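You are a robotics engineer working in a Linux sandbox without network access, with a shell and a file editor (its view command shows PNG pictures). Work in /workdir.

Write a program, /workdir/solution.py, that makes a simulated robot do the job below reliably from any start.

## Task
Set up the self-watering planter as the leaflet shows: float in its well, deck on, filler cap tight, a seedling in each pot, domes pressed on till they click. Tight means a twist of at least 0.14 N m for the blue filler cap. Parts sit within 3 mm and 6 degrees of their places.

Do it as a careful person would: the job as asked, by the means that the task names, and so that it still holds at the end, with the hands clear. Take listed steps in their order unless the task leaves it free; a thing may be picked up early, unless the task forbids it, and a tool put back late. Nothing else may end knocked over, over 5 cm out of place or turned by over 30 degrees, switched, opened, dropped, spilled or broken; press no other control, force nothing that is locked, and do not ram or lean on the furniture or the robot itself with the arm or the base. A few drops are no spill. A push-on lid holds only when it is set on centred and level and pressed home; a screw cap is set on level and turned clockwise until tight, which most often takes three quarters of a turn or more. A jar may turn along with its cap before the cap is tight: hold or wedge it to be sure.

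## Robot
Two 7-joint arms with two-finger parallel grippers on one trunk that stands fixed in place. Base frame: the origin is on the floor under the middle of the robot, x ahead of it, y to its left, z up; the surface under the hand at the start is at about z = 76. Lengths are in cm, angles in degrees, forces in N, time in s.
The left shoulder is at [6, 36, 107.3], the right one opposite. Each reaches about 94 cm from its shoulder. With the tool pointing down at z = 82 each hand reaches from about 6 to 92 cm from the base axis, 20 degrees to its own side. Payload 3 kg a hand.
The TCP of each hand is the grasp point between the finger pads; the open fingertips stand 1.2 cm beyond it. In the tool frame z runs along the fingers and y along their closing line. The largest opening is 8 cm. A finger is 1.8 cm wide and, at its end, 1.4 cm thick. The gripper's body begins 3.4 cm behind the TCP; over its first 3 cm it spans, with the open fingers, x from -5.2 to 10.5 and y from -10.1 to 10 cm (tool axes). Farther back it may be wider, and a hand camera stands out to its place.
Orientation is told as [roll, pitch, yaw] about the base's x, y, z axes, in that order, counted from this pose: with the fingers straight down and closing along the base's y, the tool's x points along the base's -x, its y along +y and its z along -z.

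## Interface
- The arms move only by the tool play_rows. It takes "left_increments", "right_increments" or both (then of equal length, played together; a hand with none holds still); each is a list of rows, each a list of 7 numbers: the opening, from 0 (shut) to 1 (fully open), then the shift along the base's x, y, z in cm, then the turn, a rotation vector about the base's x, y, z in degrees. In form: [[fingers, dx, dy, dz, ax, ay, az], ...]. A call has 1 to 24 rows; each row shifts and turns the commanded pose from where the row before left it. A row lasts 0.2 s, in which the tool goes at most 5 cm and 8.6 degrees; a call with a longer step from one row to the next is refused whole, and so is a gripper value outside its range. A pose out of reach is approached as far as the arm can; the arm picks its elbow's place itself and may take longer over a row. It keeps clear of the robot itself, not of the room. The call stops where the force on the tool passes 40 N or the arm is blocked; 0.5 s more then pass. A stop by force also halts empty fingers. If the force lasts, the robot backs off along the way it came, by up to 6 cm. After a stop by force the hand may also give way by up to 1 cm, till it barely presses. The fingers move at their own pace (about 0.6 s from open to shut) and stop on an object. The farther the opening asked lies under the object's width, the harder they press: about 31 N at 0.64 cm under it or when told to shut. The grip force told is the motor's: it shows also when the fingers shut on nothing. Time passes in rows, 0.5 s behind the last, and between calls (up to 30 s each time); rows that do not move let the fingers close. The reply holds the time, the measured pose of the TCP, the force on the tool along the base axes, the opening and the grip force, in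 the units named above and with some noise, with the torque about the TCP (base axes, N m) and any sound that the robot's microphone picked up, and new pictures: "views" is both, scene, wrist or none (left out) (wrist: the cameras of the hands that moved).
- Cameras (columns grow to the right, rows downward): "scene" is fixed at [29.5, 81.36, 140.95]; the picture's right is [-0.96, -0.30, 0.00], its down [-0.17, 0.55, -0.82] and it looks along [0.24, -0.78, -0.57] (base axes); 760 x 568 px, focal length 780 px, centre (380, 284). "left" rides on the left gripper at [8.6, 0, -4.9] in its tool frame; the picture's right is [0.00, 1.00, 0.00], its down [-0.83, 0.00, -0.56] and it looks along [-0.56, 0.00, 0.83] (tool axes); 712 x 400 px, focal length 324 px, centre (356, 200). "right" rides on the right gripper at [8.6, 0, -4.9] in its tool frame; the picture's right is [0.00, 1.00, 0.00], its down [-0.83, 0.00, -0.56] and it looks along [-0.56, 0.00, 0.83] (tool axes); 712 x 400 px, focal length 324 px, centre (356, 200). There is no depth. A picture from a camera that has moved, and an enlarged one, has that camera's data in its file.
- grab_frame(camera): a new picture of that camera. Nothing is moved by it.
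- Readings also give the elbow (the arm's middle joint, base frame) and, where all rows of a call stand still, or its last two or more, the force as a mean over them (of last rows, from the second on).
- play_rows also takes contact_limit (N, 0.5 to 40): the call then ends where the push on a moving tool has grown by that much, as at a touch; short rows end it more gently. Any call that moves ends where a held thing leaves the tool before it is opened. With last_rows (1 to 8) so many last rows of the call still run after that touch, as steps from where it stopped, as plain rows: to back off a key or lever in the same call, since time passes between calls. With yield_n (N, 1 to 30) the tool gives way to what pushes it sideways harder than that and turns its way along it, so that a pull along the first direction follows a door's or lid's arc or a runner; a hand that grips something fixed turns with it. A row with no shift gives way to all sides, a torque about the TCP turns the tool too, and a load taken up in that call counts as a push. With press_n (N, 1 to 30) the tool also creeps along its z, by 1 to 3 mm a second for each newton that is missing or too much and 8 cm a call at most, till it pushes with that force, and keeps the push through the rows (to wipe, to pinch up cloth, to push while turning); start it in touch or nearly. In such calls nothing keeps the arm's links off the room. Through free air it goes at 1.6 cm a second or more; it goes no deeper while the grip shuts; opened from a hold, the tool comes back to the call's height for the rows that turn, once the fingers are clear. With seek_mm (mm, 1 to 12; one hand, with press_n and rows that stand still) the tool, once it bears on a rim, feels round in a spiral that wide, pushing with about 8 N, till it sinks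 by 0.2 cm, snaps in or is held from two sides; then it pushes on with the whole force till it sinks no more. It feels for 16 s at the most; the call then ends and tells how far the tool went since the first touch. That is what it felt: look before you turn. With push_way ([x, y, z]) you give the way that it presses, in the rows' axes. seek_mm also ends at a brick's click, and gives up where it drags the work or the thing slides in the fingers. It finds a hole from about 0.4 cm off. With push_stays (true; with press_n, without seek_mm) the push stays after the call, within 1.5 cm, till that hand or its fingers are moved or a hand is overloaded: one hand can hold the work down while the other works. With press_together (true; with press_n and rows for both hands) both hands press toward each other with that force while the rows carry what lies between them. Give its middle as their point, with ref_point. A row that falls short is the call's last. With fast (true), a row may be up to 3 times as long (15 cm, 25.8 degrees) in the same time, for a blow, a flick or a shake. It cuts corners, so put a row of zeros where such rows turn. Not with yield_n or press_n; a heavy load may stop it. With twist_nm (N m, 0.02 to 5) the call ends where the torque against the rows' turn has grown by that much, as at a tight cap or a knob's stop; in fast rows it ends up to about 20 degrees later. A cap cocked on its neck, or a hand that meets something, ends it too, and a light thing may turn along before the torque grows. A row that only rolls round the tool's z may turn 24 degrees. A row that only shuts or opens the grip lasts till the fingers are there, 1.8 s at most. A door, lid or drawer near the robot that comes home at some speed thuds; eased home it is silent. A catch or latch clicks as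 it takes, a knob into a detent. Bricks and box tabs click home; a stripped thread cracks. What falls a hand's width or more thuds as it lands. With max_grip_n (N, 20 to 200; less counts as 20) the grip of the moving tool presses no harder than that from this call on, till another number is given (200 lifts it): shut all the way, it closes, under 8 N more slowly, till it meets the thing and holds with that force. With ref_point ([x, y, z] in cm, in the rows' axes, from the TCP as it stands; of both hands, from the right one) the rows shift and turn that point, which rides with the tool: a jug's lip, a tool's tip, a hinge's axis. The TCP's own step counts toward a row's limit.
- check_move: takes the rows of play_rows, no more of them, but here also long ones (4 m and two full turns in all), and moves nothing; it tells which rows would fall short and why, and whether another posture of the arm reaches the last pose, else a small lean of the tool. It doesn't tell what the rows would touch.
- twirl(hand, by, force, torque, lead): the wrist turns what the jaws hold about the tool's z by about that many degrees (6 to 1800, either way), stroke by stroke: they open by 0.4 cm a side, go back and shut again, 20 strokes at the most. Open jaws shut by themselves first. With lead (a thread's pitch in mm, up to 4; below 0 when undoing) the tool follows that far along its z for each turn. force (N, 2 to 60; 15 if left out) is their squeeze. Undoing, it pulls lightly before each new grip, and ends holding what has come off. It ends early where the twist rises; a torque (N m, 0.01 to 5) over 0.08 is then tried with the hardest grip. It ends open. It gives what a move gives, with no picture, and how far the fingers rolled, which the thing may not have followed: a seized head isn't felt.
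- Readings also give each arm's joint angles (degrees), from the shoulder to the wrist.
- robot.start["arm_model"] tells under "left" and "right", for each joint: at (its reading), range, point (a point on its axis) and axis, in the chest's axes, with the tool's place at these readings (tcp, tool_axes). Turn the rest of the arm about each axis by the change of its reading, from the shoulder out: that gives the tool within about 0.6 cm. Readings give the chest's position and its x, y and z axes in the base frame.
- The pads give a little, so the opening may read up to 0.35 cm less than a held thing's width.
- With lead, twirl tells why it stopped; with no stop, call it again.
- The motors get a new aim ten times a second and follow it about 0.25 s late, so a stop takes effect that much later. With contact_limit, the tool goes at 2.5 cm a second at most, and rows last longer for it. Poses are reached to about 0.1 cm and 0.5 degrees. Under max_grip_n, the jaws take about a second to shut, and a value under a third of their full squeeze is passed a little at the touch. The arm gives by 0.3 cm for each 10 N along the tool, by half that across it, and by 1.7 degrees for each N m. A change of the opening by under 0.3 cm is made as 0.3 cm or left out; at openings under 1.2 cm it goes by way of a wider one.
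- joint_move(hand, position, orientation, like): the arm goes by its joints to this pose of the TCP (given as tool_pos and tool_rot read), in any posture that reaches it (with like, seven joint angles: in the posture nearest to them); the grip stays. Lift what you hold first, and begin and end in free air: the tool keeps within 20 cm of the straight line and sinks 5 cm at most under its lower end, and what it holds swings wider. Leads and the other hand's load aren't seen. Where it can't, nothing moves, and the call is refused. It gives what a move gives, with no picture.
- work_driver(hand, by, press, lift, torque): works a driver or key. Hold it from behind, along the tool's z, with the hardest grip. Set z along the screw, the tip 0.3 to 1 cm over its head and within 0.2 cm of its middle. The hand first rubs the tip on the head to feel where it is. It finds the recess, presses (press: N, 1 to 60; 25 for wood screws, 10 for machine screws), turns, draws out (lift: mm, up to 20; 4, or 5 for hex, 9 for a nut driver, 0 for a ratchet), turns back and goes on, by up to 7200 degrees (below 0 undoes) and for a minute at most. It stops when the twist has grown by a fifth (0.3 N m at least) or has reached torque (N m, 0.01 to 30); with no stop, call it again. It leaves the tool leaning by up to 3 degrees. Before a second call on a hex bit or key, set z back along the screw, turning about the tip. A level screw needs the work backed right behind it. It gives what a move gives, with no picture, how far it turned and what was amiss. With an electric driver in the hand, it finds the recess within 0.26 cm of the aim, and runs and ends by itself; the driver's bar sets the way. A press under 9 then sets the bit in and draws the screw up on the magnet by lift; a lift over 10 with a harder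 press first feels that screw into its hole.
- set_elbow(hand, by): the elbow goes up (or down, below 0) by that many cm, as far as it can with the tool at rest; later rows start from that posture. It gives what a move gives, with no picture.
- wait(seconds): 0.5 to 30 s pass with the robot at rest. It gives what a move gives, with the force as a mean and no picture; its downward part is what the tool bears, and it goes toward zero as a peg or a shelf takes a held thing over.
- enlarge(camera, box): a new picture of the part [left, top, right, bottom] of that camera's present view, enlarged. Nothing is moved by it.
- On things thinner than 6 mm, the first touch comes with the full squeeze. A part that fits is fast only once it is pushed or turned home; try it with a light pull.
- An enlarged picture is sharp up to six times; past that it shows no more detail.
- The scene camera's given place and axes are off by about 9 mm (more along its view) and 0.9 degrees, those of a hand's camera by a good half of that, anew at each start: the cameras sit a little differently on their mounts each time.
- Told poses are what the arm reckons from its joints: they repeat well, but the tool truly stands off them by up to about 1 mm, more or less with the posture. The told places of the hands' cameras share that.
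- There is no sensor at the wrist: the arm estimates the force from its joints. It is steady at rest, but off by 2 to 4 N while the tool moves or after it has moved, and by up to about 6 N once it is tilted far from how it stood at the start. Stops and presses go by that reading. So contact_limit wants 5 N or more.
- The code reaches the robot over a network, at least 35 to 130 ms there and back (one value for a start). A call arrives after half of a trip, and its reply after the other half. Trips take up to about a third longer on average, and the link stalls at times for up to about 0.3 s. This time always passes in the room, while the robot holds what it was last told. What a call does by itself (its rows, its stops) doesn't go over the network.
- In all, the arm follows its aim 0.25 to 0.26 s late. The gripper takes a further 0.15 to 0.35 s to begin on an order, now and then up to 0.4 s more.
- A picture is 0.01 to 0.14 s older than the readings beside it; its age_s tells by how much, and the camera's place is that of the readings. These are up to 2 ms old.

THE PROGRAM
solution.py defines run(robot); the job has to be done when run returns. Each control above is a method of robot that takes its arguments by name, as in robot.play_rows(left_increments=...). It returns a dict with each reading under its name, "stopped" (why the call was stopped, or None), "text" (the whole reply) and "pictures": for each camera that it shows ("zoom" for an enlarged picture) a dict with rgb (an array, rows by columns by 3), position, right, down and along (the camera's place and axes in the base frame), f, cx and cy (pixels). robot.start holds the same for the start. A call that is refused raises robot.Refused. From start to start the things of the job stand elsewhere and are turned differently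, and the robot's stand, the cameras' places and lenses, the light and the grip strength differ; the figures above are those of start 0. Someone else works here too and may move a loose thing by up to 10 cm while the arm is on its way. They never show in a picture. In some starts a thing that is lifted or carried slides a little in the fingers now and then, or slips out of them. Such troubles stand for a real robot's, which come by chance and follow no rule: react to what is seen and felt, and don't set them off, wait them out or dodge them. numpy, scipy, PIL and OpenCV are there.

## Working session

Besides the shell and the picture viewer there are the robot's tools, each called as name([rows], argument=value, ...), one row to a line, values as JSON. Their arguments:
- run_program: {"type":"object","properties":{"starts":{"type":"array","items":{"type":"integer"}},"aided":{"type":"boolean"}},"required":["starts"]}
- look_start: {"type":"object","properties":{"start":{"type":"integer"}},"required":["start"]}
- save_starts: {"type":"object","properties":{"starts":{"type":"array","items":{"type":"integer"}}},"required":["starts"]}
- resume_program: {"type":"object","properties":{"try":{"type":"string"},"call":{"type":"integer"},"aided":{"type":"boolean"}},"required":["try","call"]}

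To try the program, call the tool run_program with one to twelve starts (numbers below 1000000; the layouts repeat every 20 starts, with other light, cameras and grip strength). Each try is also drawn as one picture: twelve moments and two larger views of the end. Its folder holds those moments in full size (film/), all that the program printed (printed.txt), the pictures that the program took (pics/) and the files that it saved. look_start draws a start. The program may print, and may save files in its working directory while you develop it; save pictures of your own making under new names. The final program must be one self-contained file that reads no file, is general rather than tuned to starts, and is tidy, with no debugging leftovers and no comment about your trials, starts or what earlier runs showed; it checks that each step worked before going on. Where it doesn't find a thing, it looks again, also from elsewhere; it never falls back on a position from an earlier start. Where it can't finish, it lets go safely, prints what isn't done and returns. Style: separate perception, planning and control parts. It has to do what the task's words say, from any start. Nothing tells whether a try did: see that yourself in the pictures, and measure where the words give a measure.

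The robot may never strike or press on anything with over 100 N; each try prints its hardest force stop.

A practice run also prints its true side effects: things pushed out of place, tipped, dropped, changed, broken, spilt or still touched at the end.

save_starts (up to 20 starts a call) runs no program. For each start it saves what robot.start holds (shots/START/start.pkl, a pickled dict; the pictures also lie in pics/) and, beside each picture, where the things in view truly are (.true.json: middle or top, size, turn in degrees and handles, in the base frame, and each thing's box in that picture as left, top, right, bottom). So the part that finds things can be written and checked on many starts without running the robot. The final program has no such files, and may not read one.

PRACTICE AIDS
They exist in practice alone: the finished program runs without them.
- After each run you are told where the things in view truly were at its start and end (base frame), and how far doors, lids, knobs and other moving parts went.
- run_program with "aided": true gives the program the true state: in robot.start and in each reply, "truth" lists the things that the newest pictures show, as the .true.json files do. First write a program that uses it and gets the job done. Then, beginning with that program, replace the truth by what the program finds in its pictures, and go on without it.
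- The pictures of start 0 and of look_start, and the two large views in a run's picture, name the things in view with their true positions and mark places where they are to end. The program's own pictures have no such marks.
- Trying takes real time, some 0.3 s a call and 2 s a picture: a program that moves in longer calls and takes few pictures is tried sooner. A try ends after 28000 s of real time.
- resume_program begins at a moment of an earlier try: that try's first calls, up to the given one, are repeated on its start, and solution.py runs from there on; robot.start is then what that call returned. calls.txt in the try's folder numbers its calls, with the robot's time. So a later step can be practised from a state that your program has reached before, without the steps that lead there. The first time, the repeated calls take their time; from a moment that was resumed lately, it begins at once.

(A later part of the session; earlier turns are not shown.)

```bash
cd /workdir && cat src/00_geometry.py src/10_parts.py src/20_views.py
```

```text
"""Set up the self-watering planter: float, deck, filler cap, pots, seedlings, domes.

Parts of this file, in order: geometry, part models, perception, planning, control, the job.
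Lengths are in cm, angles in degrees, forces in N, all in the robot's base frame unless said otherwise.
"""
import itertools
import re
from contextlib import contextmanager
from functools import partial

import cv2
import numpy as np
from scipy import ndimage
from scipy.linalg import block_diag
from scipy.spatial.transform import Rotation

# ======================================================================================================
# Geometry
# ======================================================================================================

EX, EY, EZ = np.eye(3)
TOOL_DOWN = np.diag([-1.0, 1.0, -1.0])
HANDS = ("left", "right")
SIDE = {"left": 1, "right": -1}


def norm(v, axis=-1):
    return np.linalg.norm(v, axis=axis)


def unit(v):
    v = np.asarray(v, float)
    return v / np.maximum(norm(v), 1e-9)[..., None]


def wrap(angle):
    return (angle + 180.0) % 360.0 - 180.0


def turn(vector):
    """Rotation matrix (or matrices) of a rotation vector in degrees."""
    return Rotation.from_rotvec(np.array(vector, float), degrees=True).as_matrix()


def turn_vector(matrix):
    return Rotation.from_matrix(matrix).as_rotvec(degrees=True)


def angle_between(a, b):
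    return np.degrees(np.arccos(np.clip(np.sum(unit(a) * unit(b), axis=-1), -1, 1)))


def bearing(v):
    """The way that a vector points, seen from above."""
    return np.degrees(np.arctan2(v[..., 1], v[..., 0]))


def swing(a, b):
    """The shortest rotation vector that takes direction a to direction b."""
    axis = np.cross(a, b) + 1e-9 * EX
    return unit(axis) * angle_between(a, b)[..., None]


def tilted(tilt, way):
    """The rotation that tilts z by that much toward that bearing."""
    return turn(way * EZ) @ turn(tilt * EY)


def tool_rotation(yaw, lean=0.0):
    """Tool pointing down, turned by yaw; a positive lean lowers the camera's side."""
    return turn(yaw * EZ) @ turn(-lean * EY) @ TOOL_DOWN


def grid(*axes):
    return np.stack(np.meshgrid(*axes, indexing="ij"), axis=-1).reshape(-1, len(axes)).astype(float)


def span(half, step):
    """Evenly spaced values around zero."""
    n = int(round(half / step))
    return np.arange(-n, n + 1) * step


def box_distance(points, low, high):
    d = np.maximum(np.asarray(low, np.float32) - points, points - np.asarray(high, np.float32))
    return norm(np.maximum(d, 0)) + np.minimum(d.max(axis=-1), 0)


class Pose:
    """A place p and a rotation R, whose columns are the frame's axes."""

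    def __init__(self, p=(0, 0, 0), R=None):
        self.p = np.array(p, float)
        self.R = np.eye(3) if R is None else np.array(R, float)

    def __matmul__(self, other):
        return Pose(self.p + self.R @ other.p, self.R @ other.R)

    def inverse(self):
        return Pose(-self.R.T @ self.p, self.R.T)

    def rigid(self):
        """Rid of rounding errors, which would grow where poses are worked out of one another again and again."""
        return Pose(self.p, turn(turn_vector(self.R)))

    def to_world(self, points):
        return np.asarray(points) @ self.R.T + self.p

    def to_local(self, points):
        return (np.asarray(points) - self.p) @ self.R

    def shifted(self, by):
        return Pose(self.p + by, self.R)

    def along(self, distance):
        """Shifted along its own z."""
        return self.shifted(distance * self.axis)

    def aligned(self, axis):
        """Turned the shortest way till its z has that direction."""
        return Pose(self.p, turn(swing(self.axis, axis)) @ self.R)

    def off(self, other):
        """The distance and the angle to another pose."""
        return norm(self.p - other.p), norm(turn_vector(self.R @ other.R.T))

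    def at_height(self, z):
        return Pose([self.p[0], self.p[1], z], self.R)

    @property
    def axis(self):
        return self.R[:, 2]

    @property
    def tilt(self):
        return float(angle_between(self.axis, EZ))

    @property
    def yaw(self):
        return bearing(self.R[:, 0])


class Trouble(Exception):
    """A step went wrong in a way that a new look and a new try may mend."""


class Lost(Trouble):
    """A thing isn't where it was thought to be."""

    def __init__(self, thing, message):
        super().__init__(message)
        self.thing = thing


# ======================================================================================================
# Part models: each in its own frame, z up, with the origin in the middle of its foot
# ======================================================================================================

def circle(radius, z, x=0.0, gap=0.35):
    """Points along a level circle, and its direction at each."""
    a = np.linspace(0, 2 * np.pi, max(10, int(2 * np.pi * radius / gap)), endpoint=False)
    return np.c_[x + radius * np.cos(a), radius * np.sin(a), z + 0 * a], np.c_[-np.sin(a), np.cos(a), 0 * a]


def line(a, b, gap=0.35):
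    a, b = np.array(a, float), np.array(b, float)
    n = max(2, int(norm(b - a) / gap))
    return a + ((np.arange(n) + 0.5) / n)[:, None] * (b - a), np.tile(unit(b - a), (n, 1))


def rectangle(x, y, z, gap=0.7):
    corners = [(x, y, z), (-x, y, z), (-x, -y, z), (x, -y, z)]
    return joined(line(corners[i - 1], corners[i], gap) for i in range(4))


def joined(curves):
    return tuple(np.vstack(part) for part in zip(*curves))


def box_skin(low, high, gap):
    """Points over the faces of a box."""
    points = grid(*(np.linspace(a, b, int(np.ceil((b - a) / gap)) + 1) for a, b in zip(low, high)))
    return points[box_distance(points, low, high) > -1e-3]


class Shape:
    """A box. Other shapes tell their own solid, edges and colours."""

    round = False

    def __init__(self, name, low, high):
        self.name, self.low, self.high = name, np.array(low, float), np.array(high, float)
        self.middle, self.height = (self.low + self.high) / 2, self.high[2]
        self.skin = box_skin(low, high, max(1.0, max(self.high - self.low) / 16))
        self.edges = rectangle(high[0], high[1], high[2])
        self.patches = []

    def distance(self, points):
        """Signed distance to the room that the thing takes up."""
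        return box_distance(points, self.low, self.high)

    def opaque(self, points):
        return self.distance(points) < -0.03

    def curves(self, eye):
        return self.edges

    def hides(self, points, eye):
        """Which of the points the thing covers for that eye."""
        way = eye - points + 1e-9
        a, b = (self.low - points) / way, (self.high - points) / way
        enter, leave = np.minimum(a, b).max(axis=1).clip(0), np.maximum(a, b).min(axis=1).clip(max=1)
        hit = enter < leave
        along = enter[hit, None] + (leave - enter)[hit, None] * np.linspace(0.1, 0.99, 20) ** 1.6
        hit[hit] = self.opaque(points[hit, None] + along[..., None] * way[hit, None]).any(axis=1)
        return hit

    def outline(self, eye):
        """The points and directions of the edges that show from there."""
        points, tangents = self.curves(eye)
        shown = ~self.hides(points, eye)
        return points[shown], tangents[shown]


class Turned(Shape):
    """A body of revolution, given by (radius, height) pairs."""

    round = True
    CELL, MARGIN = 0.025, 4.0

    def __init__(self, name, profile, rims, walls, patches, solid=None):
        self.radius, height = np.max(profile, axis=0)
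        super().__init__(name, (-self.radius, -self.radius, 0), (self.radius, self.radius, height))
        inside = self.section(profile)
        self.distances = self.CELL * (ndimage.distance_transform_edt(~inside) - ndimage.distance_transform_edt(inside))
        self.solid = ndimage.binary_erosion(self.section(solid or profile), iterations=2, border_value=1)
        self.walls = walls
        self.edges = joined(circle(r, z) for r, z in rims)
        self.patches = [(colour, joined(circle(r, z, gap=0.8) for r, z in rings)[0]) for colour, rings in patches]
        steps = [np.linspace(a, b, int(norm(np.subtract(b, a)) / 0.9) + 2) for a, b in zip(profile, profile[1:])]
        self.skin = joined(circle(r, z, gap=0.7) for r, z in np.unique(np.vstack(steps), axis=0) if r > 0)[0]

    def section(self, profile):
        size = np.array([self.height + 2 * self.MARGIN, self.radius + self.MARGIN]) / self.CELL
        corners = np.rint((np.array(profile) + [0, self.MARGIN]) / self.CELL).astype(np.int32)
        return cv2.fillPoly(np.zeros(size.astype(int), np.uint8), [corners], 1) > 0

    def look_up(self, table, points):
        row = np.rint((points[..., 2] + self.MARGIN) / self.CELL).astype(int)
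        column = np.rint(np.hypot(points[..., 0], points[..., 1]) / self.CELL).astype(int)
        return table[row.clip(0, table.shape[0] - 1), column.clip(0, table.shape[1] - 1)]

    def distance(self, points):
        return np.maximum(self.look_up(self.distances, points), super().distance(points))

    def opaque(self, points):
        return self.look_up(self.solid, points)

    def curves(self, eye):
        curves = [self.edges]
        for (r0, z0), (r1, z1) in self.walls:
            grazing = (r0 + (r1 - r0) / (z1 - z0) * (eye[2] - z0)) / max(np.hypot(eye[0], eye[1]), 1e-6)
            if abs(grazing) < 0.97:
                for a in np.arctan2(eye[1], eye[0]) + np.arccos(grazing) * np.array([1, -1]):
                    out = np.array([np.cos(a), np.sin(a), 0])
                    curves.append(line(r0 * out + z0 * EZ, r1 * out + z1 * EZ))
        return joined(curves)


class Cap(Turned):
    """Its top edge is rounded and shows where the sight line grazes it; on the near side, the knurl's end shows."""

    def curves(self, eye):
        core, along = circle(1.42, 1.3, gap=0.25)
        out, normal = np.cross(along, EZ), unit(np.cross(eye - core, along))
        normal *= np.sign(np.sum(normal * (out + EZ), axis=1, keepdims=True))
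        near_side = np.sum((eye - core) * out, axis=1, keepdims=True) > 0.2
        return joined([super().curves(eye), (core + np.where(near_side, 0.19 * out - 0.09 * EZ, 0.2 * normal), along)])


class Trough(Shape):
    """An open box with rounded edges, a ledge for the deck along each long wall, and the float's well."""

    HALF, WALL, HEIGHT, FLOOR, ROUNDING = (13.49, 3.7), 0.47, 5.8, 0.4, 0.16
    LEDGE_Y, LEDGE_Z = 2.8, 5.27
    WELL_X, WELL_OUTER, WELL_INNER, WELL_TOP = 10.4, 1.26, 0.91, 3.41

    def __init__(self):
        (x, y), top = self.HALF, self.HEIGHT
        super().__init__("trough", (-x, -y, 0), (x, y, top))
        self.edges = joined([*(line((-12.5, at, self.LEDGE_Z), (12.5, at, self.LEDGE_Z), 1.2) for at in (-self.LEDGE_Y, self.LEDGE_Y)),
                             *(circle(r, self.WELL_TOP, self.WELL_X, 0.25) for r in (self.WELL_OUTER, self.WELL_INNER))])
        self.patches = [("white", grid(span(12, 2), (-3, 0, 3), (top,))),
                        ("not white", rectangle(x + 3.5, y + 4, 2.0, 3.0)[0])]

    def curves(self, eye):
        """A rounded edge shows sharply only where the sight line grazes it."""
        curves, r = [self.edges], self.ROUNDING
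        for (out, along, half, length), side in itertools.product(((EX, EY, *self.HALF), (EY, EX, *self.HALF[::-1])), (1, -1)):
            for inset, z, facing, up in ((r, self.HEIGHT - r, 1, 1), (self.WALL - r, self.HEIGHT - r, -1, 1), (r, r + 0.07, 1, -1)):
                axis = side * (half - inset) * out + z * EZ
                normal = unit(np.cross(eye - axis, along))
                normal = normal * np.sign(normal[2] * up)
                if (normal @ out) * side * facing > -0.05:
                    point, reach = axis + r * normal, (length - 0.6) * along
                    curves.append(line(point - reach, point + reach, 0.03 * length + 0.2))
        return joined(curves)

    def opaque(self, points):
        return self.distance(points) < -0.09

    def distance(self, points):
        x, y = np.subtract(self.HALF, self.WALL)
        hollow = np.minimum(box_distance(points, (-x, -y, self.LEDGE_Z), (x, y, 99)),
                            box_distance(points, (-x, -self.LEDGE_Y, self.FLOOR), (x, self.LEDGE_Y, 99)))
        walls = np.maximum(super().distance(points), -hollow)
        out = np.hypot(points[..., 0] - self.WELL_X, points[..., 1])
        well = np.maximum(np.maximum(out - self.WELL_OUTER, self.WELL_INNER - out), points[..., 2] - self.WELL_TOP)
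        return np.minimum(walls, np.maximum(well, -points[..., 2]))


class Deck(Shape):
    HALF, THICKNESS = (12.9, 3.1), 0.5
    HOLES_X, HOLE = (-8.8, -2.4, 4.0), 2.1
    NECK_X, NECK_OUTER, NECK_INNER, NECK_TOP = 10.4, 1.28, 0.94, 2.12

    def __init__(self):
        (x, y), top = self.HALF, self.THICKNESS
        super().__init__("deck", (-x, -y, 0), (x, y, self.NECK_TOP))
        self.skin = np.vstack([box_skin((-x, -y, 0), (x, y, top), 1.3),
                               circle(self.NECK_OUTER, self.NECK_TOP, self.NECK_X)[0]])
        self.edges = joined([rectangle(x, y, top), *(circle(self.HOLE, top, hole) for hole in self.HOLES_X),
                             circle(self.NECK_OUTER, self.NECK_TOP, self.NECK_X, 0.25),
                             circle(self.NECK_INNER, self.NECK_TOP, self.NECK_X, 0.25)])
        face = grid(span(12, 1.5), span(2.6, 1.3), (top,))
        self.patches = [("green", face[self.distance(face) < 0.05]),
                        ("not green", rectangle(x + 1.5, y + 1.5, top, 2.5)[0]),
                        ("not green", joined(circle(0.8, top, hole) for hole in self.HOLES_X)[0])]

    def distance(self, points):
        x, y = self.HALF
        plate = box_distance(points, (-x, -y, 0), (x, y, self.THICKNESS))
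        holes = np.min([np.hypot(points[..., 0] - hole, points[..., 1]) for hole in self.HOLES_X], axis=0)
        out = np.hypot(points[..., 0] - self.NECK_X, points[..., 1])
        neck = np.maximum(out - self.NECK_OUTER, abs(points[..., 2] - self.NECK_TOP / 2) - self.NECK_TOP / 2)
        return np.maximum(np.minimum(plate, neck), np.maximum(self.HOLE - holes, self.NECK_INNER - out))


class Board(Shape):
    HALF, THICKNESS, RIM = (30.0, 10.0), 1.1, 0.22

    def __init__(self):
        (x, y), top = self.HALF, self.THICKNESS
        super().__init__("work board", (-x, -y, 0), (x, y, top))
        self.edges = rectangle(x - self.RIM, y - self.RIM, top)
        inside, around = rectangle(x - 1.2, y - 1.2, top, 3.0)[0], rectangle(x + 1.2, y + 1.2, top, 3.0)[0]
        self.patches = [("grey blue", inside), ("not wood", inside), ("not grey blue", around)]


class Leaflet(Shape):
    """A sheet that leans back on a prop: its foot along x at -y, its top edge at RIDGE_Y."""

    HALF, HEIGHT, RIDGE_Y = (21.0, 9.65), 26.5, 5.4

    def __init__(self):
        (x, y), top = self.HALF, self.HEIGHT
        super().__init__("leaflet", (-x, -y, 0), (x, y, top))
        corners = [(x, -y, 0), (-x, -y, 0), (-x, self.RIDGE_Y, top), (x, self.RIDGE_Y, top)]
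< truncated lines 369-401 >
...), (1.3, 5.5), (1.3, 6.6), (0, 6.6)],
              solid=[(0, 0), (1.3, 0), (1.65, 3.5), (1.65, 4.5), (0.1, 4.5), (0.1, 5.8), (1, 5.9), (1, 6.4), (0, 6.4)],
              rims=[(1.3, 0.14), (1.65, 4.49)],
              walls=[((1.3, 0), (1.65, 3.5)), ((1.65, 3.5), (1.65, 4.5))],
              patches=[("soil", [(0.9, 0.5), (1.1, 2.0), (1.2, 3.5)]), ("leaf", [(0.3, 6.1)])])
DOME = Turned("dome",
              profile=[(2.15, 0), (2.41, 0), (2.41, 0.5), (2.34, 3.0), (1.7, 3.9), (0.5, 4.45), (0.5, 4.7), (0, 4.7),
                       (0, 4.3), (1.6, 3.8), (2.15, 2.9)],
              solid=[(2.15, 0), (2.41, 0), (2.41, 0.5), (2.15, 0.5)],
              rims=[(2.14, 0), (2.42, 0), (2.42, 0.5), (2.14, 0.5), (0.5, 4.62)],
              walls=[((2.35, 1.2), (2.35, 2.9))],
              patches=[("white line", [(2.25, 0.25)]), ("white line", [(0.1, 4.6)])])


class Thing:
    """One thing on the table, where it was last seen, and how well its edges and all of it met the pictures."""

    def __init__(self, shape, pose):
        self.shape, self.pose = shape, pose
        self.match = self.score = 0.0

    @property
    def name(self):
        return self.shape.name

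    @property
    def certainty(self):
        """For a thing that was expected here: good edges will do, as shadow and glare upset colours."""
        return max(self.score, self.match - 0.08)

    @property
    def middle(self):
        return self.pose.to_world(self.shape.middle)

    @property
    def skin(self):
        return self.pose.to_world(self.shape.skin)

    def distance(self, points):
        return self.shape.distance(self.pose.to_local(points))

    def outline(self, eye):
        points, tangents = self.shape.outline(self.pose.to_local(eye))
        return self.pose.to_world(points), tangents @ self.pose.R.T

    def move_to(self, pose):
        """Takes a new pose; a round thing keeps its turn about its axis, which can't be seen."""
        self.pose = Pose(pose.p, self.pose.R).aligned(pose.axis) if self.shape.round else pose

    def hides(self, points, eye):
        return self.shape.hides(self.pose.to_local(points), self.pose.to_local(eye))


class Assembly(Shape):
    """The planter as far as it is built, in the frame of its trough. Only the plainest parts lend it their edges."""

    def __init__(self, things):
        super().__init__("planter", TROUGH.low, TROUGH.high)
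        self.parts = [Thing(thing.shape, things[0].pose.inverse() @ thing.pose) for thing in things]
        top = max(self.parts, key=lambda part: part.shape is DECK)
        self.patches = [(colour, top.pose.to_world(points)) for colour, points in top.shape.patches[:2]]

    def outline(self, eye):
        curves = []
        for part in self.parts:
            if part.shape in (TROUGH, DECK, POT):
                points, tangents = part.outline(eye)
                hidden = np.any([other.hides(points, eye) & (other is not part) for other in self.parts], axis=0)
                curves.append((points[~hidden], tangents[~hidden]))
        return joined(curves)


# ======================================================================================================
# Perception: pictures
# ======================================================================================================

FINGER = Shape("finger", (-1.3, -0.1, -0.9), (1.3, 1.9, 1.5))
FINGER_ROOT = Shape("finger", (-1.5, 0.0, -4.0), (1.5, 3.2, -0.5))

# Ranges of the measures in View.hues, which are logarithms: ratios of the channels, and the brightness.
COLOURS = {
    "pale": dict(warm=(-0.4, 0.4), purple=(-0.2, 0.2), light=(4.6, 9)),
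    "grey blue": dict(warm=(-0.3, -0.03), purple=(-0.17, 0.1), light=(4.2, 9)),
    "white": dict(warm=(-0.02, 0.35), purple=(-0.17, 0.15), light=(4.5, 9)),
    "wood": dict(warm=(0.45, 1.7), purple=(-0.45, -0.06), light=(4.1, 9)),
    "blue": dict(red=(-9, -0.14), blue=(0.14, 9)),
    "green": dict(red=(-9, -0.12), blue=(-0.55, -0.04), purple=(-9, -0.22)),
    "leaf": dict(red=(-9, -0.12), blue=(-9, -0.5)),
    "red": dict(red=(0.36, 9), crimson=(0.3, 9)),
    "clay": dict(red=(0.38, 1.0), purple=(0.0, 0.6), light=(3.2, 9)),
    "soil": dict(red=(0.0, 0.52), blue=(-0.55, 0.05), light=(0, 4.05)),
}
BOARD_COLOUR = np.array([5.06, 5.18, 5.22], np.float32)


def ramp(x, low, high):
    return np.clip((x - low) / (high - low), 0, 1)


class Camera:
    """What is learned about one hand's camera: how it truly sits on its mount, and its colour cast."""

    def __init__(self):
        self.mount = Pose()
        self.cast = np.zeros(3, np.float32)

    def balance(self, view):
        """Takes the cast from the work board, which is the bluest of the pale surfaces."""
        pale = view.colour("pale", 1) > 0.9
        if pale.sum() > 500:
            logs = np.log(view.smooth(1)[pale] + 6)
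            warm = logs[:, 0] - logs[:, 2]
            self.cast = np.median(logs[warm <= np.percentile(warm, 25)], axis=0) - BOARD_COLOUR
        view.maps.clear()


class View:
    """One picture of a hand's camera, and the measurements that are made in it."""

    DIRECTIONS = 8

    def __init__(self, camera, picture, tool, opening):
        axes = np.c_[picture["right"], picture["down"], picture["along"]]
        self.camera, self.tool = camera, tool
        self.told = Pose(picture["position"], Rotation.from_matrix(axes).as_matrix())
        self.f, self.centre = picture["f"], np.array([picture["cx"], picture["cy"]]) - 0.5
        self.rgb = np.asarray(picture["rgb"], np.uint8)[..., :3]
        self.size = np.array(self.rgb.shape[1::-1])
        self.fingers = [Thing(shape, tool @ Pose(side * opening / 2 * EY, np.diag([side, side, 1])))
                        for side in (1, -1) for shape in (FINGER, FINGER_ROOT)]
        self.maps = {}

    @property
    def eye(self):
        return self.remembered(self.camera.mount, lambda: self.told @ self.camera.mount)

    def pixels(self, seen):
        """Pixels of points that are given in the camera's frame."""
        return self.f * seen[..., :2] / np.maximum(seen[..., 2:], 0.1) + self.centre

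    def project(self, points):
        return self.pixels(self.eye.to_local(points))

    def scale(self, point):
        """Pixels to the centimetre at that point."""
        return self.f / max(self.eye.to_local(point)[2], 1.0)

    def shows(self, points, others=()):
        """Which points lie in the picture and are not covered by the fingers or by other things."""
        pixels, eye = self.project(points), self.eye.p
        shown = np.all((pixels > 3) & (pixels < self.size - 4), axis=-1)
        column, row = pixels[shown].astype(int).T
        by_fingers = not self.clear_of(self.fingers, 0)[row, column].all()
        for other in (*(self.fingers if by_fingers else ()), *others):
            if shown.any():
                shown[shown] = ~other.hides(points[shown], eye)
        return shown

    def outline(self, thing, others=()):
        """The thing's edge points that show, with their pixels and the edges' normals in the picture."""
        points, tangents = thing.outline(self.eye.p)
        shown = self.shows(points, [other for other in others if other is not thing])
        if thing.shape.round:
            column, row = (self.project(points[shown]) / 4).astype(int).T
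            shown[shown] = self.colour("leaf", 2)[row, column] < 0.15
        points, pixels = points[shown], self.project(points[shown])
        along = unit(self.project(points + 0.01 * tangents[shown]) - pixels)
        return points, pixels, np.c_[-along[:, 1], along[:, 0]]

    def remembered(self, key, make):
        if key not in self.maps:
            self.maps[key] = make()
        return self.maps[key]

    def smooth(self, level):
        """The picture, halved that many times."""
        if level == 0:
            return self.remembered(0, lambda: cv2.GaussianBlur(self.rgb.astype(np.float32), (0, 0), 0.7))
        return self.remembered(level, lambda: cv2.pyrDown(self.smooth(level - 1)))

    def edges_near(self, pixels, normals, reach):
        """How far along each normal the likeliest edge lies, within reach pixels, and whether there is one."""
        level = int(np.clip(np.log2(reach / 3), 0, 3))
        reach = reach / 2 ** level
        steps = span(reach + 1, 0.5)
        along = np.c_[normals[:, 1], -normals[:, 0]]
        taps = []
        for aside in (-1.5, 0, 1.5):
            at = np.float32(pixels[:, None] / 2 ** level + steps[:, None] * normals[:, None] + aside * along[:, None])
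            taps.append(cv2.remap(self.smooth(level), at, None, cv2.INTER_LINEAR, borderMode=cv2.BORDER_REPLICATE))
        colours = sum(taps) / 3
        slope = norm(colours[:, 2:] - colours[:, :-2])
        before, here, after = slope[:, :-2], slope[:, 1:-1], slope[:, 2:]
        contrast = here / (norm(colours[:, 2:-2]) + 20)
        straight = here > 0.6 * norm(taps[2] - taps[0])[:, 2:-2]
        peak = (here >= after) & (here > before) & (contrast > 0.02) & (here > np.clip(np.percentile(slope, 35), 1.2, 2.5)) & straight
        merit = peak * np.sqrt(contrast.clip(max=0.3)) * np.exp(-(steps[2:-2] / reach) ** 2)
        best = np.arange(len(pixels)), merit.argmax(axis=1)
        between = 0.25 * (before - after)[best] / np.minimum((before - 2 * here + after)[best], -1e-6)
        return (steps[2:-2][best[1]] + between) * 2 ** level, merit[best] > 0

    def edge_map(self, level):
        """For each pixel and direction, how near a clear edge of that direction lies (0 to 255)."""
        def make():
            picture = self.smooth(level)
            dx, dy = (cv2.Sobel(picture, -1, *order) / (norm(picture)[..., None] + 25) / 8 for order in ((1, 0), (0, 1)))
            strongest = np.argmax(dx ** 2 + dy ** 2, axis=2)[..., None]
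            dx, dy = (np.take_along_axis(d, strongest, 2)[..., 0] for d in (dx, dy))
            ridge = cv2.Canny(np.int16(dx * 1e4), np.int16(dy * 1e4), 100, 150, L2gradient=True) > 0
            power = dx ** 2 + dy ** 2
            clear, angle = ridge * power / (power + 0.025 ** 2), np.arctan2(dy, dx)
            layers = []
            for k in range(self.DIRECTIONS):
                layer = np.uint8(255 * clear * (4 * np.cos(2 * (angle - k * np.pi / self.DIRECTIONS)) - 2.5).clip(0, 1))
                wider = [np.uint8(share * cv2.dilate(layer, cv2.getStructuringElement(cv2.MORPH_ELLIPSE, (n, n))))
                         for n, share in ((3, 0.85), (5, 0.45))]
                layers.append(np.maximum.reduce([layer, *wider]))
            return np.stack(layers, axis=-1)
        return self.remembered(("edges", level), make)

    def cells(self, points, shifts, level):
        """Rows and columns, at that level, of the points under each of the shifts, and which lie in the picture."""
        eye = self.eye
        x, y, z = np.float32(eye.to_local(points)).T[:, None] + np.float32(shifts @ eye.R).T[..., None]
        near = np.float32(self.f / 2 ** level) / np.maximum(z, 1)
        row, column = ((c * near + np.float32(o / 2 ** level + 0.5)).astype(np.int32) for c, o in zip((y, x), self.centre[::-1]))
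        rows, columns = self.smooth(level).shape[:2]
        inside = (row >= 0) & (row < rows) & (column >= 0) & (column < columns)
        return row * inside, column * inside, inside

    def level_for(self, point, tolerance):
        return int(np.clip(np.rint(np.log2(tolerance * self.scale(point) / 1.5)), 0, 4))

    def edge_scores(self, thing, shifts, tolerance, others=(), most=90):
        """How well the thing's edges meet the picture's under each shift, and the number of points tried."""
        points, _, normals = self.outline(thing, others)
        every = len(points) // most + 1
        level = self.level_for(thing.middle, tolerance)
        direction = np.rint(np.arctan2(normals[::every, 1], normals[::every, 0]) / np.pi * self.DIRECTIONS).astype(int)
        row, column, inside = self.cells(points[::every], shifts, level)
        met = self.edge_map(level)[row, column, direction % self.DIRECTIONS] * inside
        return met.sum(axis=1) * (every / 255), len(points)

    def hues(self):
        unclipped = ramp(self.smooth(0).min(axis=2, keepdims=True), 240, 215)
        r, g, b = np.moveaxis(np.log(self.smooth(0) + 6) - self.camera.cast * unclipped, 2, 0)
        return dict(red=r - g, blue=b - g, warm=r - b, purple=r + b - 2 * g, crimson=r + 1.5 * b - 2.5 * g,
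                    light=g, whiteness=np.minimum(r, b))

    def colour(self, name, level, scale=8.0):
        """How much each pixel looks like that colour, from 0 to 1; a line is judged at scale pixels to the cm."""
        if name.startswith("not "):
            return 1 - self.colour(name[4:], level, scale)
        width = 2 * int(0.6 * 1.3 ** np.rint(np.log(scale) / np.log(1.3))) + 1 if name == "white line" else 0

        def pyramid():
            hues = self.hues()
            if width:
                ridge = cv2.morphologyEx(hues["whiteness"], cv2.MORPH_TOPHAT, np.ones((width, width), np.uint8))
                likeness = cv2.dilate(ramp(ridge, 0.08, 0.22) * ramp(abs(hues["warm"]), 0.6, 0.4), np.ones((3, 3)))
            else:
                margins = [np.minimum(hues[measure] - low, high - hues[measure]) / (0.15 if measure == "light" else 0.04)
                           for measure, (low, high) in COLOURS[name].items()]
                likeness = np.prod(ramp(np.array(margins), -1, 1), axis=0)
            levels = itertools.accumulate(range(3), lambda picture, _: cv2.pyrDown(picture), initial=likeness)
            return [np.uint8(255 * picture + 0.5) for picture in levels]
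        return self.remembered((name, width), pyramid)[level] * np.float32(1 / 255)

    def colour_scores(self, thing, shifts, tolerance):
        """For each of the thing's colour patches and each shift: the summed likeness, and the share in view."""
        level = max(self.level_for(thing.middle, tolerance) - 1, 0)
        scores = []
        for name, points in thing.shape.patches:
            row, column, inside = self.cells(thing.pose.to_world(points), shifts, level)
            inside &= self.clear_of(self.fingers, level)[row, column]
            likeness = self.colour(name, level, self.scale(thing.middle))[row, column]
            scores.append([(likeness * inside).mean(axis=1), inside.mean(axis=1)])
        return np.array(scores)

    def clear_of(self, things, level):
        """The pixels on which none of those things shows."""
        def make():
            mask = np.ones(self.smooth(level).shape[:2], np.uint8)
            for thing in things:
                seen = self.eye.to_local(thing.skin)
                corners = self.pixels(seen[seen[:, 2] > 1]) / 2 ** level
                if len(corners):
                    cv2.fillConvexPoly(mask, cv2.convexHull(np.int32(np.rint(corners))), 0)
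            return mask > 0
        return self.remembered((level, *(thing.pose for thing in things)), make)
```

```bash
cd /workdir && cat src/42_hand.py src/44_planner.py
```

```text
# ======================================================================================================
# Planning: the hand, and the ways to hold each part
# ======================================================================================================

TIP = box_skin((-0.9, 0, -0.6), (0.9, 1.45, 1.2), 0.5)
ROOT = box_skin((-1.05, 0, -3.4), (1.05, 1.45, -0.6), 0.75)
ROOT[:, 1] += np.interp(ROOT[:, 2], (-2.4, -0.6), (1.15, 0))
BODY = np.vstack([box_skin((-2.1, -10.2, -10), (2.1, 10.2, -3.4), 1.4),
                  box_skin((-5.2, -1.9, -8.2), (-2.8, 1.9, -4.5), 1.3),
                  box_skin((7, -1.6, -8.8), (11, 1.6, -4.3), 1.3),
                  line((2.5, 0, -8.5), (8, 0, -5), 1.0)[0],
                  box_skin((-3.2, -9, -15), (3.2, 9, -10.5), 2.3)])


def hand_points(opening):
    """Groups of points over the hand, in the tool frame, each with the gap that it should keep."""
    def both(finger):
        return np.vstack([(finger + opening / 2 * EY) * [1, side, 1] for side in (1, -1)])
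    return [(both(TIP), 0.3), (both(ROOT), 0.5), (BODY, 1.2)]


class Grips:
    """The tool poses, in a part's own frame, in which it can be held, and how much each is to be avoided."""

    def __init__(self, width, pads, yaws=(0,), leans=range(-170, 181, 10), spare=1.6, back=0.0, frame=Pose()):
        self.width, self.opening, self.release = width, width + spare, width + 0.6 * spare
        self.poses, self.costs = [], []
        for (*pad, cost), yaw, lean in itertools.product(pads, yaws, leans):
            self.poses.append(frame @ Pose(pad, tool_rotation(yaw, lean)).along(-PAD - back))
            self.costs.append(cost)


def by_fingertips(width, *heights):
    return Grips(width, [(0, 0, z, 0) for z in heights], (0, 7.5), spare=1.0, back=0.5)


def end_to_end(shape, out):
    """Grips on a lying part's two ends, that far above its axis."""
    return Grips(shape.height, [(shape.height / 2, 0, out, 0)], (90, -90), span(20, 10), 1.2, frame=Pose(R=turn(-90 * EY)))


GRIPS = {
    FLOAT: Grips(0.8, [(0, 0, 5.2, 0), (0.6, 0, 5.2, 2), (-0.6, 0, 5.2, 2)], spare=2.2),
    CAP: Grips(3.3, [(0, 0, 1.08, 0), (0, 0, 1.42, 1.5), (0, 0, 0.75, 0), (0, 0, 0.42, 0), (0, 0, 0.08, 1.5)]),
    POT: Grips(4.7, [(0, 0, 3.5, 0), (0, 0, 4.2, 0.5), (0, 0, 4.5, 4)]),
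    PLUG: Grips(3.3, [(0, 0, 4.0, 0), (0, 0, 4.75, 0.5), (0, 0, 5.0, 4)]),
    DOME: Grips(4.75, [(0, 0, 1.9, 0), (0, 0, 2.4, 0.5), (0, 0, 1.3, 0.5)]),
    DECK: Grips(2.2, [(0.8, 0, 0.25, 0), (0.8, 0, 1.03, 5)], yaws=(90, -90), leans=(0,), spare=2.2),
    TROUGH: Grips(0.95, [(0, 3.25, 5.0, 0), (0, -3.25, 5.0, 0)], yaws=(0, 180), leans=(0,), spare=1.8),
}
# Poorer grips, which will do to move a part out of a tight place.
SPARE_GRIPS = {
    FLOAT: [by_fingertips(1.7, 0.6, 1.6), end_to_end(FLOAT, 0.3)],
    CAP: [by_fingertips(3.3, 0.4, 1.1), end_to_end(CAP, 1.0)],
    POT: [by_fingertips(4.7, 3.5), by_fingertips(3.8, 1.0), end_to_end(POT, 1.55)],
    PLUG: [by_fingertips(3.3, 4.0, 3.0), by_fingertips(3.0, 1.2)],
    DOME: [by_fingertips(4.75, 1.0, 2.2), end_to_end(DOME, 0.3)],
}

# The tilt at which each part lies on its side; one from which it falls onto its foot, and one onto its side.
LYING = {FLOAT: 90, CAP: 90, POT: 79, PLUG: 84, DOME: 89}
RIGHTING = {FLOAT: 12, CAP: 28, POT: 16, PLUG: 12, DOME: 24}
TOPPLING = {FLOAT: 90, CAP: 102, POT: 115, PLUG: 84, DOME: 110}


def spins(pose, shape, step=15):
    """The poses that are all the same for that shape; the first has its y level."""
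    if not shape.round:
        return [pose]
    first = Pose(pose.p, tilted(pose.tilt, bearing(pose.axis) if pose.tilt > 3 else 0.0)).aligned(pose.axis)
    return [first @ Pose(R=R) for R in yawed(np.arange(0, 360, step))]


# ======================================================================================================
# Planning: grasps, places and paths
# ======================================================================================================

APPROACH = 9.0  # the straight way in to a grasp
BY_FEEL = 0.2  # the last of the way down, which need not be clear


class Transfer:
    """A plan: that arm takes that thing with the tool at grip (one of grips, in the thing's frame) to goal."""

    def __init__(self, cost, arm, thing, grips, grip, goal):
        self.cost, self.arm, self.thing, self.grips, self.grip, self.goal = cost, arm, thing, grips, grip, goal


class Shove:
    """A plan: that arm's shut fingers go from the pose tool by that shift, and push the thing ahead of them."""

    def __init__(self, cost, arm, thing, tool, shift):
        self.cost, self.arm, self.thing, self.tool, self.shift = cost, arm, thing, tool, shift


def cheapest(plans):
    return min((plan for plan in plans if np.isfinite(plan.cost)), key=lambda plan: plan.cost, default=None)


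class Planner:
    """Judges tool poses against what is known of the table. Costs are infinite for what can't be done."""

    DETOUR = 3.0  # the cost of standing a part up first
    RISKY = 40.0  # plans that cost more are a last resort

    def __init__(self, world, arms):
        self.world, self.arms = world, arms
        self.shunned = []

    @contextmanager
    def shunning(self, arm, pose):
        """If trouble comes up meanwhile, later plans keep that arm away from that tool pose."""
        try:
            yield
        except Trouble:
            self.shunned.append((arm, pose))
            raise

    def crowding(self, points, wanted, things):
        """The cost of sets of points (n, m, 3) coming nearer than wanted to the table or to those things."""
        def cost(gap):
            return np.where(gap < 0.3 * wanted, 1e3, (2 - gap / wanted).clip(0) ** 2)

        total = cost(points[..., 2].min(axis=1) - TABLE_Z)
        low, high = points.min(axis=1) - 2 * wanted, points.max(axis=1) + 2 * wanted
        for thing in things:
            skin = thing.skin
            near = np.all((low < skin.max(axis=0)) & (high > skin.min(axis=0)), axis=1)
            if near.any():
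                total[near] += cost(thing.distance(points[near]).min(axis=1))
        return total

    def judge(self, arm, poses, opening, ignore=(), under_way=False, caution=1.0):
        """The cost of the arm's being at each of the poses. Under way its load counts too; caution widens the gaps."""
        p, R = np.array([pose.p for pose in poses]), np.array([pose.R for pose in poses])
        costs = np.full(len(poses), np.inf)
        index = np.flatnonzero((R[:, 2, 2] < -0.4) & (abs(R[:, 2, 1]) < (0.9 if under_way else 0.6)))
        if not len(index):
            return costs
        q, room = arm.kinematics.solve(p[index], R[index])
        index, q, room = index[room > 3], q[room > 3], room[room > 3]
        if not len(index):
            return costs
        p, R = p[index], R[index]
        things = [thing for thing in self.world.things if thing not in ignore and thing is not arm.load]
        groups = [(points, min(wanted * caution, 1.5)) for points, wanted in hand_points(opening)]
        if under_way and arm.load:
            groups.append((arm.hold.to_world(arm.load.shape.skin), 1.0))
        cost = (20 - room).clip(0) / 8
        for points, wanted in groups:
            points = np.float32(points @ R.transpose(0, 2, 1) + p[:, None])
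            cost += self.crowding(points, wanted, things) + self.intrusion(self.world.clutter.distance(points))
        balls = arm.kinematics.balls(q)
        gaps = np.min([balls[..., 2] - TABLE_Z, *(thing.distance(balls) for thing in things)], axis=0) - BALL_RADII
        cost += np.where(gaps.min(axis=1) < 1.0, 1e3, 2 * (4 - gaps.min(axis=1)).clip(0))
        cost += self.intrusion(self.world.clutter.distance(balls) - BALL_RADII - 1)
        costs[index] = np.where(cost < 1e3, cost, np.inf)
        return costs

    @staticmethod
    def intrusion(gaps):
        """The cost of coming near the clutter. It stays finite, as the clutter's outline is only a bound."""
        return np.interp(gaps.min(axis=1), (-6, -1.5, 0, 1.5, 3, 4.5), (30, 14, 8, 3, 0.7, 0)) + 4 * (1.5 - gaps).clip(0, 4).mean(axis=1)

    @staticmethod
    def awkwardness(arm, poses):
        """A slight cost for leaning the tool, turning it far, and reaching across to the other side."""
        c = arm.kinematics.coordinates(np.array([pose.p for pose in poses]), np.array([pose.R for pose in poses]))
        return (norm(c[:, 3:6]) / 22) ** 2 + (c[:, 6] / 110) ** 2 + 0.06 * (8 - SIDE[arm.hand] * c[:, 1]).clip(0)

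    def stances(self, arm, poses, opening, ignore=()):
        costs = self.judge(arm, poses, opening, ignore) + self.awkwardness(arm, poses)
        for i, (who, bad) in itertools.product(np.flatnonzero(np.isfinite(costs)), self.shunned):
            if who is arm and norm(poses[i].p - bad.p) < 2:
                costs[i] += max(40 - poses[i].off(bad)[1], 0) / 2
        return costs

    def approaches(self, arm, poses, opening):
        """The cost of the worst pose on the straight way in to each of the poses."""
        backs = np.linspace(0, APPROACH, 4)[1:]
        return self.judge(arm, [pose.along(-back) for back in backs for pose in poses], opening).reshape(len(backs), -1).max(axis=0)

    def transfers(self, arm, thing, goals, grips):
        """The best ways for that arm to bring the thing to one of the goals."""
        starts = spins(thing.pose, thing.shape)
        tools = [start @ grip for grip in grips.poses for start in starts]
        picks = self.stances(arm, tools, grips.opening)
        close = np.flatnonzero(np.isfinite(picks))
        if len(close):
            picks[close] = (picks[close] + self.approaches(arm, [tools[i] for i in close], grips.opening)) * 0.6
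        picks = picks.reshape(len(grips.poses), -1) + np.array(grips.costs)[:, None]
        usable = np.flatnonzero(np.isfinite(picks.min(axis=1)))
        if not len(usable) or not goals:
            return []
        ends = [end for goal in goals for end in spins(goal, thing.shape, 180 if goal.tilt > 8 else 15 if len(goals) == 1 else 30)]
        puts = self.stances(arm, [end @ grips.poses[i] for i in usable for end in ends], grips.release, [thing])
        plans = []
        for i, put in zip(usable, puts.reshape(len(usable), -1) + [3 * (end.tilt > 8) for end in ends]):
            for j in np.argsort(picks[i])[:3]:
                grip = thing.pose.inverse() @ starts[j] @ grips.poses[i]
                plans.append(Transfer(picks[i, j] + put.min(), arm, thing, grips, grip, ends[put.argmin()]))
        return plans

    def best_transfer(self, things, goals_of, spare=False):
        return cheapest(plan for thing in things for goals in [goals_of(thing)] for arm in self.arms
                        for grips in (SPARE_GRIPS[thing.shape] if spare else [GRIPS[thing.shape]])
                        for plan in self.transfers(arm, thing, goals, grips))

    def detour(self, things, direct):
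        """A plan that leaves one of the round things better placed, if the direct plan is poor or there is none."""
        if direct:
            plan = direct.thing.pose.tilt > 45 and self.best_transfer(things, self.standing_rests)
            return plan if plan and plan.cost + self.DETOUR < direct.cost else None
        risky = []
        for plan in filter(None, self.ways_out(things)):
            if plan.cost < self.RISKY:
                return plan
            risky.append(plan)
        return cheapest(risky)

    def ways_out(self, things):
        """The best plan of each kind, or None, for things that lie badly; the most helpful kinds come first."""
        upturned = [thing for thing in things if thing.pose.tilt > 120]
        neighbours = [other for other in self.world.loose(*COUNTS)
                      if other not in things and min(other.distance(thing.middle) for thing in things) < 6]
        for some, goals_of in ((things, self.standing_rests),
                               (things, self.lying_rests),
                               (upturned, lambda thing: self.rests(thing, TOPPLING[thing.shape])),
                               (upturned, lambda thing: self.rests(thing, round(thing.pose.tilt))),
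                               (neighbours, self.standing_rests),
                               (neighbours, self.lying_rests)):
            yield self.best_transfer(some, goals_of)
            yield self.best_transfer(some, goals_of, spare=True)
        yield cheapest(plan for thing in things for arm in self.arms for plan in self.shoves(arm, thing))

    def shoves(self, arm, thing):
        """Ways for that arm to push the thing, about lengthwise or sideways, to where it has more room."""
        plans, skin, steps, ground = [], thing.skin, np.arange(23.0), self.world.ground(thing)
        for way in bearing(thing.pose.axis) + grid(range(0, 360, 90), span(20, 10)).sum(axis=1):
            ahead = turn(way * EZ)[:, 0]
            swept = skin + 0.3 * EZ + steps[:, None, None] * ahead
            gaps = np.minimum(self.room(swept, thing), self.world.one(BOARD).distance(swept) + 0.3).min(axis=1)
            merit = self.room(thing.middle + 2 * EZ + steps[:, None] * ahead, thing).clip(max=11) - 0.05 * steps
            far = np.argmax(np.where(np.logical_and.accumulate(gaps > min(gaps[0], 0.1) - 0.1), merit, -np.inf))
            tip = thing.middle + (((skin - thing.middle) @ ahead).min() - 2.4) * ahead
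            tip[2] = max(ground.under(tip + circle(1.2, 0)[0]).max() + 0.3, thing.middle[2] - 0.3)
            if merit[far] > merit[0] + 1 and tip[2] < thing.middle[2] + 0.3:
                tools = [Pose(tip, tool_rotation(*angles)).along(-1.2) for angles in grid(range(0, 360, 15), span(30, 15))]
                costs = self.stances(arm, tools, 0) + self.approaches(arm, tools, 0) - 3 * (merit[far] - merit[0])
                for i in np.argsort(costs)[:8]:
                    along = self.judge(arm, [tools[i].shifted(by * ahead) for by in range(far + 2)], 0, [thing])
                    plans.append(Shove(costs[i] + along.max(), arm, thing, tools[i], (far + 1) * ahead))
        return plans

    def room(self, points, thing):
        """How far the points are from all but that thing and the board."""
        return np.min([self.world.clutter.distance(points), *(other.distance(points) for other in self.world.others(thing))], axis=0)

    def endings(self, arm, goals):
        """The poses, out of the goals, in which the arm can set down what it holds; the best come first."""
        if not goals:
            return []
        ends = [end for goal in goals for end in spins(goal, arm.load.shape)]
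        tools = [end @ arm.hold.inverse() for end in ends]
        costs = self.stances(arm, [tool.shifted(BY_FEEL * EZ) for tool in tools], arm.grips.release)
        costs += [tool.off(arm.pose)[1] / 300 + 3 * (end.tilt > 8) for tool, end in zip(tools, ends)]
        return [ends[i] for i in np.argsort(costs) if np.isfinite(costs[i])]

    def free_spots(self, thing, count):
        """Places on the bare table or board, with room around them, not far from the thing."""
        world, ground = self.world, self.world.ground()
        xy = grid(span(24, 2), span(36, 2)) + world.one(BOARD).middle[:2] - [12, 0]
        around = np.c_[xy, ground.under(xy)][:, None] + np.vstack([circle(r, 0, gap=2)[0] for r in (2, 4.5)])
        level = np.all(abs(ground.under(around) - around[..., 2]) < 0.2, axis=1)
        bare = np.all(world.clutter.is_open(around) | (world.one(BOARD).distance(around) < 0.2), axis=1)
        room, away = self.room(np.c_[xy, ground.under(xy) + 2.5], thing), norm(xy - thing.middle[:2])
        merit = room.clip(max=9) - 0.06 * away - 0.15 * abs(xy[:, 0] - 54)
        merit[~(level & bare & (room > 4) & (away > 3))] = -np.inf
        spots = []
        while len(spots) < count and np.isfinite(merit.max()):
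            spots.append(xy[merit.argmax()])
            merit[norm(xy - spots[-1]) < 9] = -np.inf
        return np.reshape(spots, (-1, 2))

    def rests(self, thing, tilt, ways=range(0, 360, 45)):
        """Poses in which to leave the thing on a free spot, with its top tilted by that much in one of those ways."""
        ground, spots = self.world.ground(), self.free_spots(thing, 3)
        rotations = [tilted(tilt, way) for way in (ways if tilt % 180 else (0,))]
        return [Pose(p, R) for R in rotations if len(spots) for p in ground.rest(thing.shape, R, spots)]

    def standing_rests(self, thing):
        return self.rests(thing, 0) + self.rests(thing, RIGHTING[thing.shape])

    def lying_rests(self, thing):
        return self.rests(thing, LYING[thing.shape], (130, 180, 230))

    def firm_places(self, trough):
        """Poses near the trough's own in which it stands level and wholly on the board; the nearest come first."""
        board, found = self.world.one(BOARD), []
        base, outside = rectangle(13.0, 3.0, 0, 3.0)[0], rectangle(13.5, 3.7, 2.5, 1.0)[0]
        places = np.c_[grid(span(12, 1), span(12, 1)) + trough.pose.p[:2]]
        places = np.c_[places, np.full(len(places), board.pose.p[2] + BOARD.THICKNESS)]
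        for yaw in span(90, 5):
            R = turn((trough.pose.yaw + yaw) * EZ)
            fits = np.all(board.distance(places[:, None] + base @ R.T - 0.5 * EZ) < 0, axis=1)
            points = places[fits, None] + outside @ R.T
            room = np.min([other.distance(points).min(axis=1, initial=9) for other in self.world.others(trough)], axis=0)
            found += [(norm(p - trough.pose.p) + abs(yaw) / 8 + 3 * max(2.5 - gap, 0), Pose(p, R))
                      for p, gap in zip(places[fits], room) if gap > 0.8]
        return [pose for _, pose in sorted(found, key=lambda entry: entry[0])]

    def routes(self, arm, goal, opening):
        """Ways from where the arm is to that pose, as lists of waypoints; the best come first."""
        start, found = arm.pose, []
        top = max(start.p[2], goal.p[2])
        ways = [[goal]] + [[start.at_height(top + up), goal.at_height(top + up), goal] for up in (0, 3, 6, 10, 15)]
        halfway = arm.kinematics.halfway(start, goal)
        for back, up, via in itertools.product((10, 20), (3, 10), (halfway, halfway.aligned(-EZ))):
            via = Pose([max(halfway.p[0] - back, 42), halfway.p[1], top + up], via.R)
            ways.append([start.at_height(top + up), via, goal.at_height(top + up), goal])
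        ends = self.judge(arm, [start, goal], opening, under_way=True, caution=4)
        for way in ways:
            poses = [pose for a, b in zip([start] + way, way) for pose in arm.kinematics.between(a, b, 2.0, 10)]
            costs = self.judge(arm, poses, opening, under_way=True, caution=4)
            for end, cost in zip((start, goal), ends):
                near = np.array([pose.off(end) for pose in poses]) < (4, 12)
                costs[near.all(axis=1) & np.isinf(costs) & np.isinf(cost)] = 0
            found.append((costs.max() + 0.05 * costs.sum() + 0.04 * len(poses), way))
            if costs.max() < 0.5:
                break
        return [way for cost, way in sorted(found, key=lambda entry: entry[0]) if np.isfinite(cost)]

    def viewpoints(self, arm, point, distance, used=()):
        """Tool poses from which the hand's camera sees that point, unlike the used ones; the best come first."""
        poses = [arm.aimed(point, yaw, lean, distance) for yaw in span(120, 20) for lean in (-22, -10, 2, 14)]
        costs = self.judge(arm, poses, arm.opening, under_way=True, caution=5) + self.awkwardness(arm, poses)
        around, things = point + grid((-1.5, 1.5), (-1.5, 1.5), (1.0,)), self.world.others(arm.load)
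        things = [thing for thing in things if thing.distance(point) > 1]
        for i in np.flatnonzero(np.isfinite(costs)):
            eye = (poses[i] @ arm.eye).p
            costs[i] += 6 * np.any([np.zeros(4), *(thing.hides(around, eye) for thing in things)], axis=0).mean()
            costs[i] += sum(max(35 - angle_between(eye - point, view.eye.p - point), 0) / 5 for view in used)
        return [poses[i] for i in np.argsort(costs) if np.isfinite(costs[i])]
```

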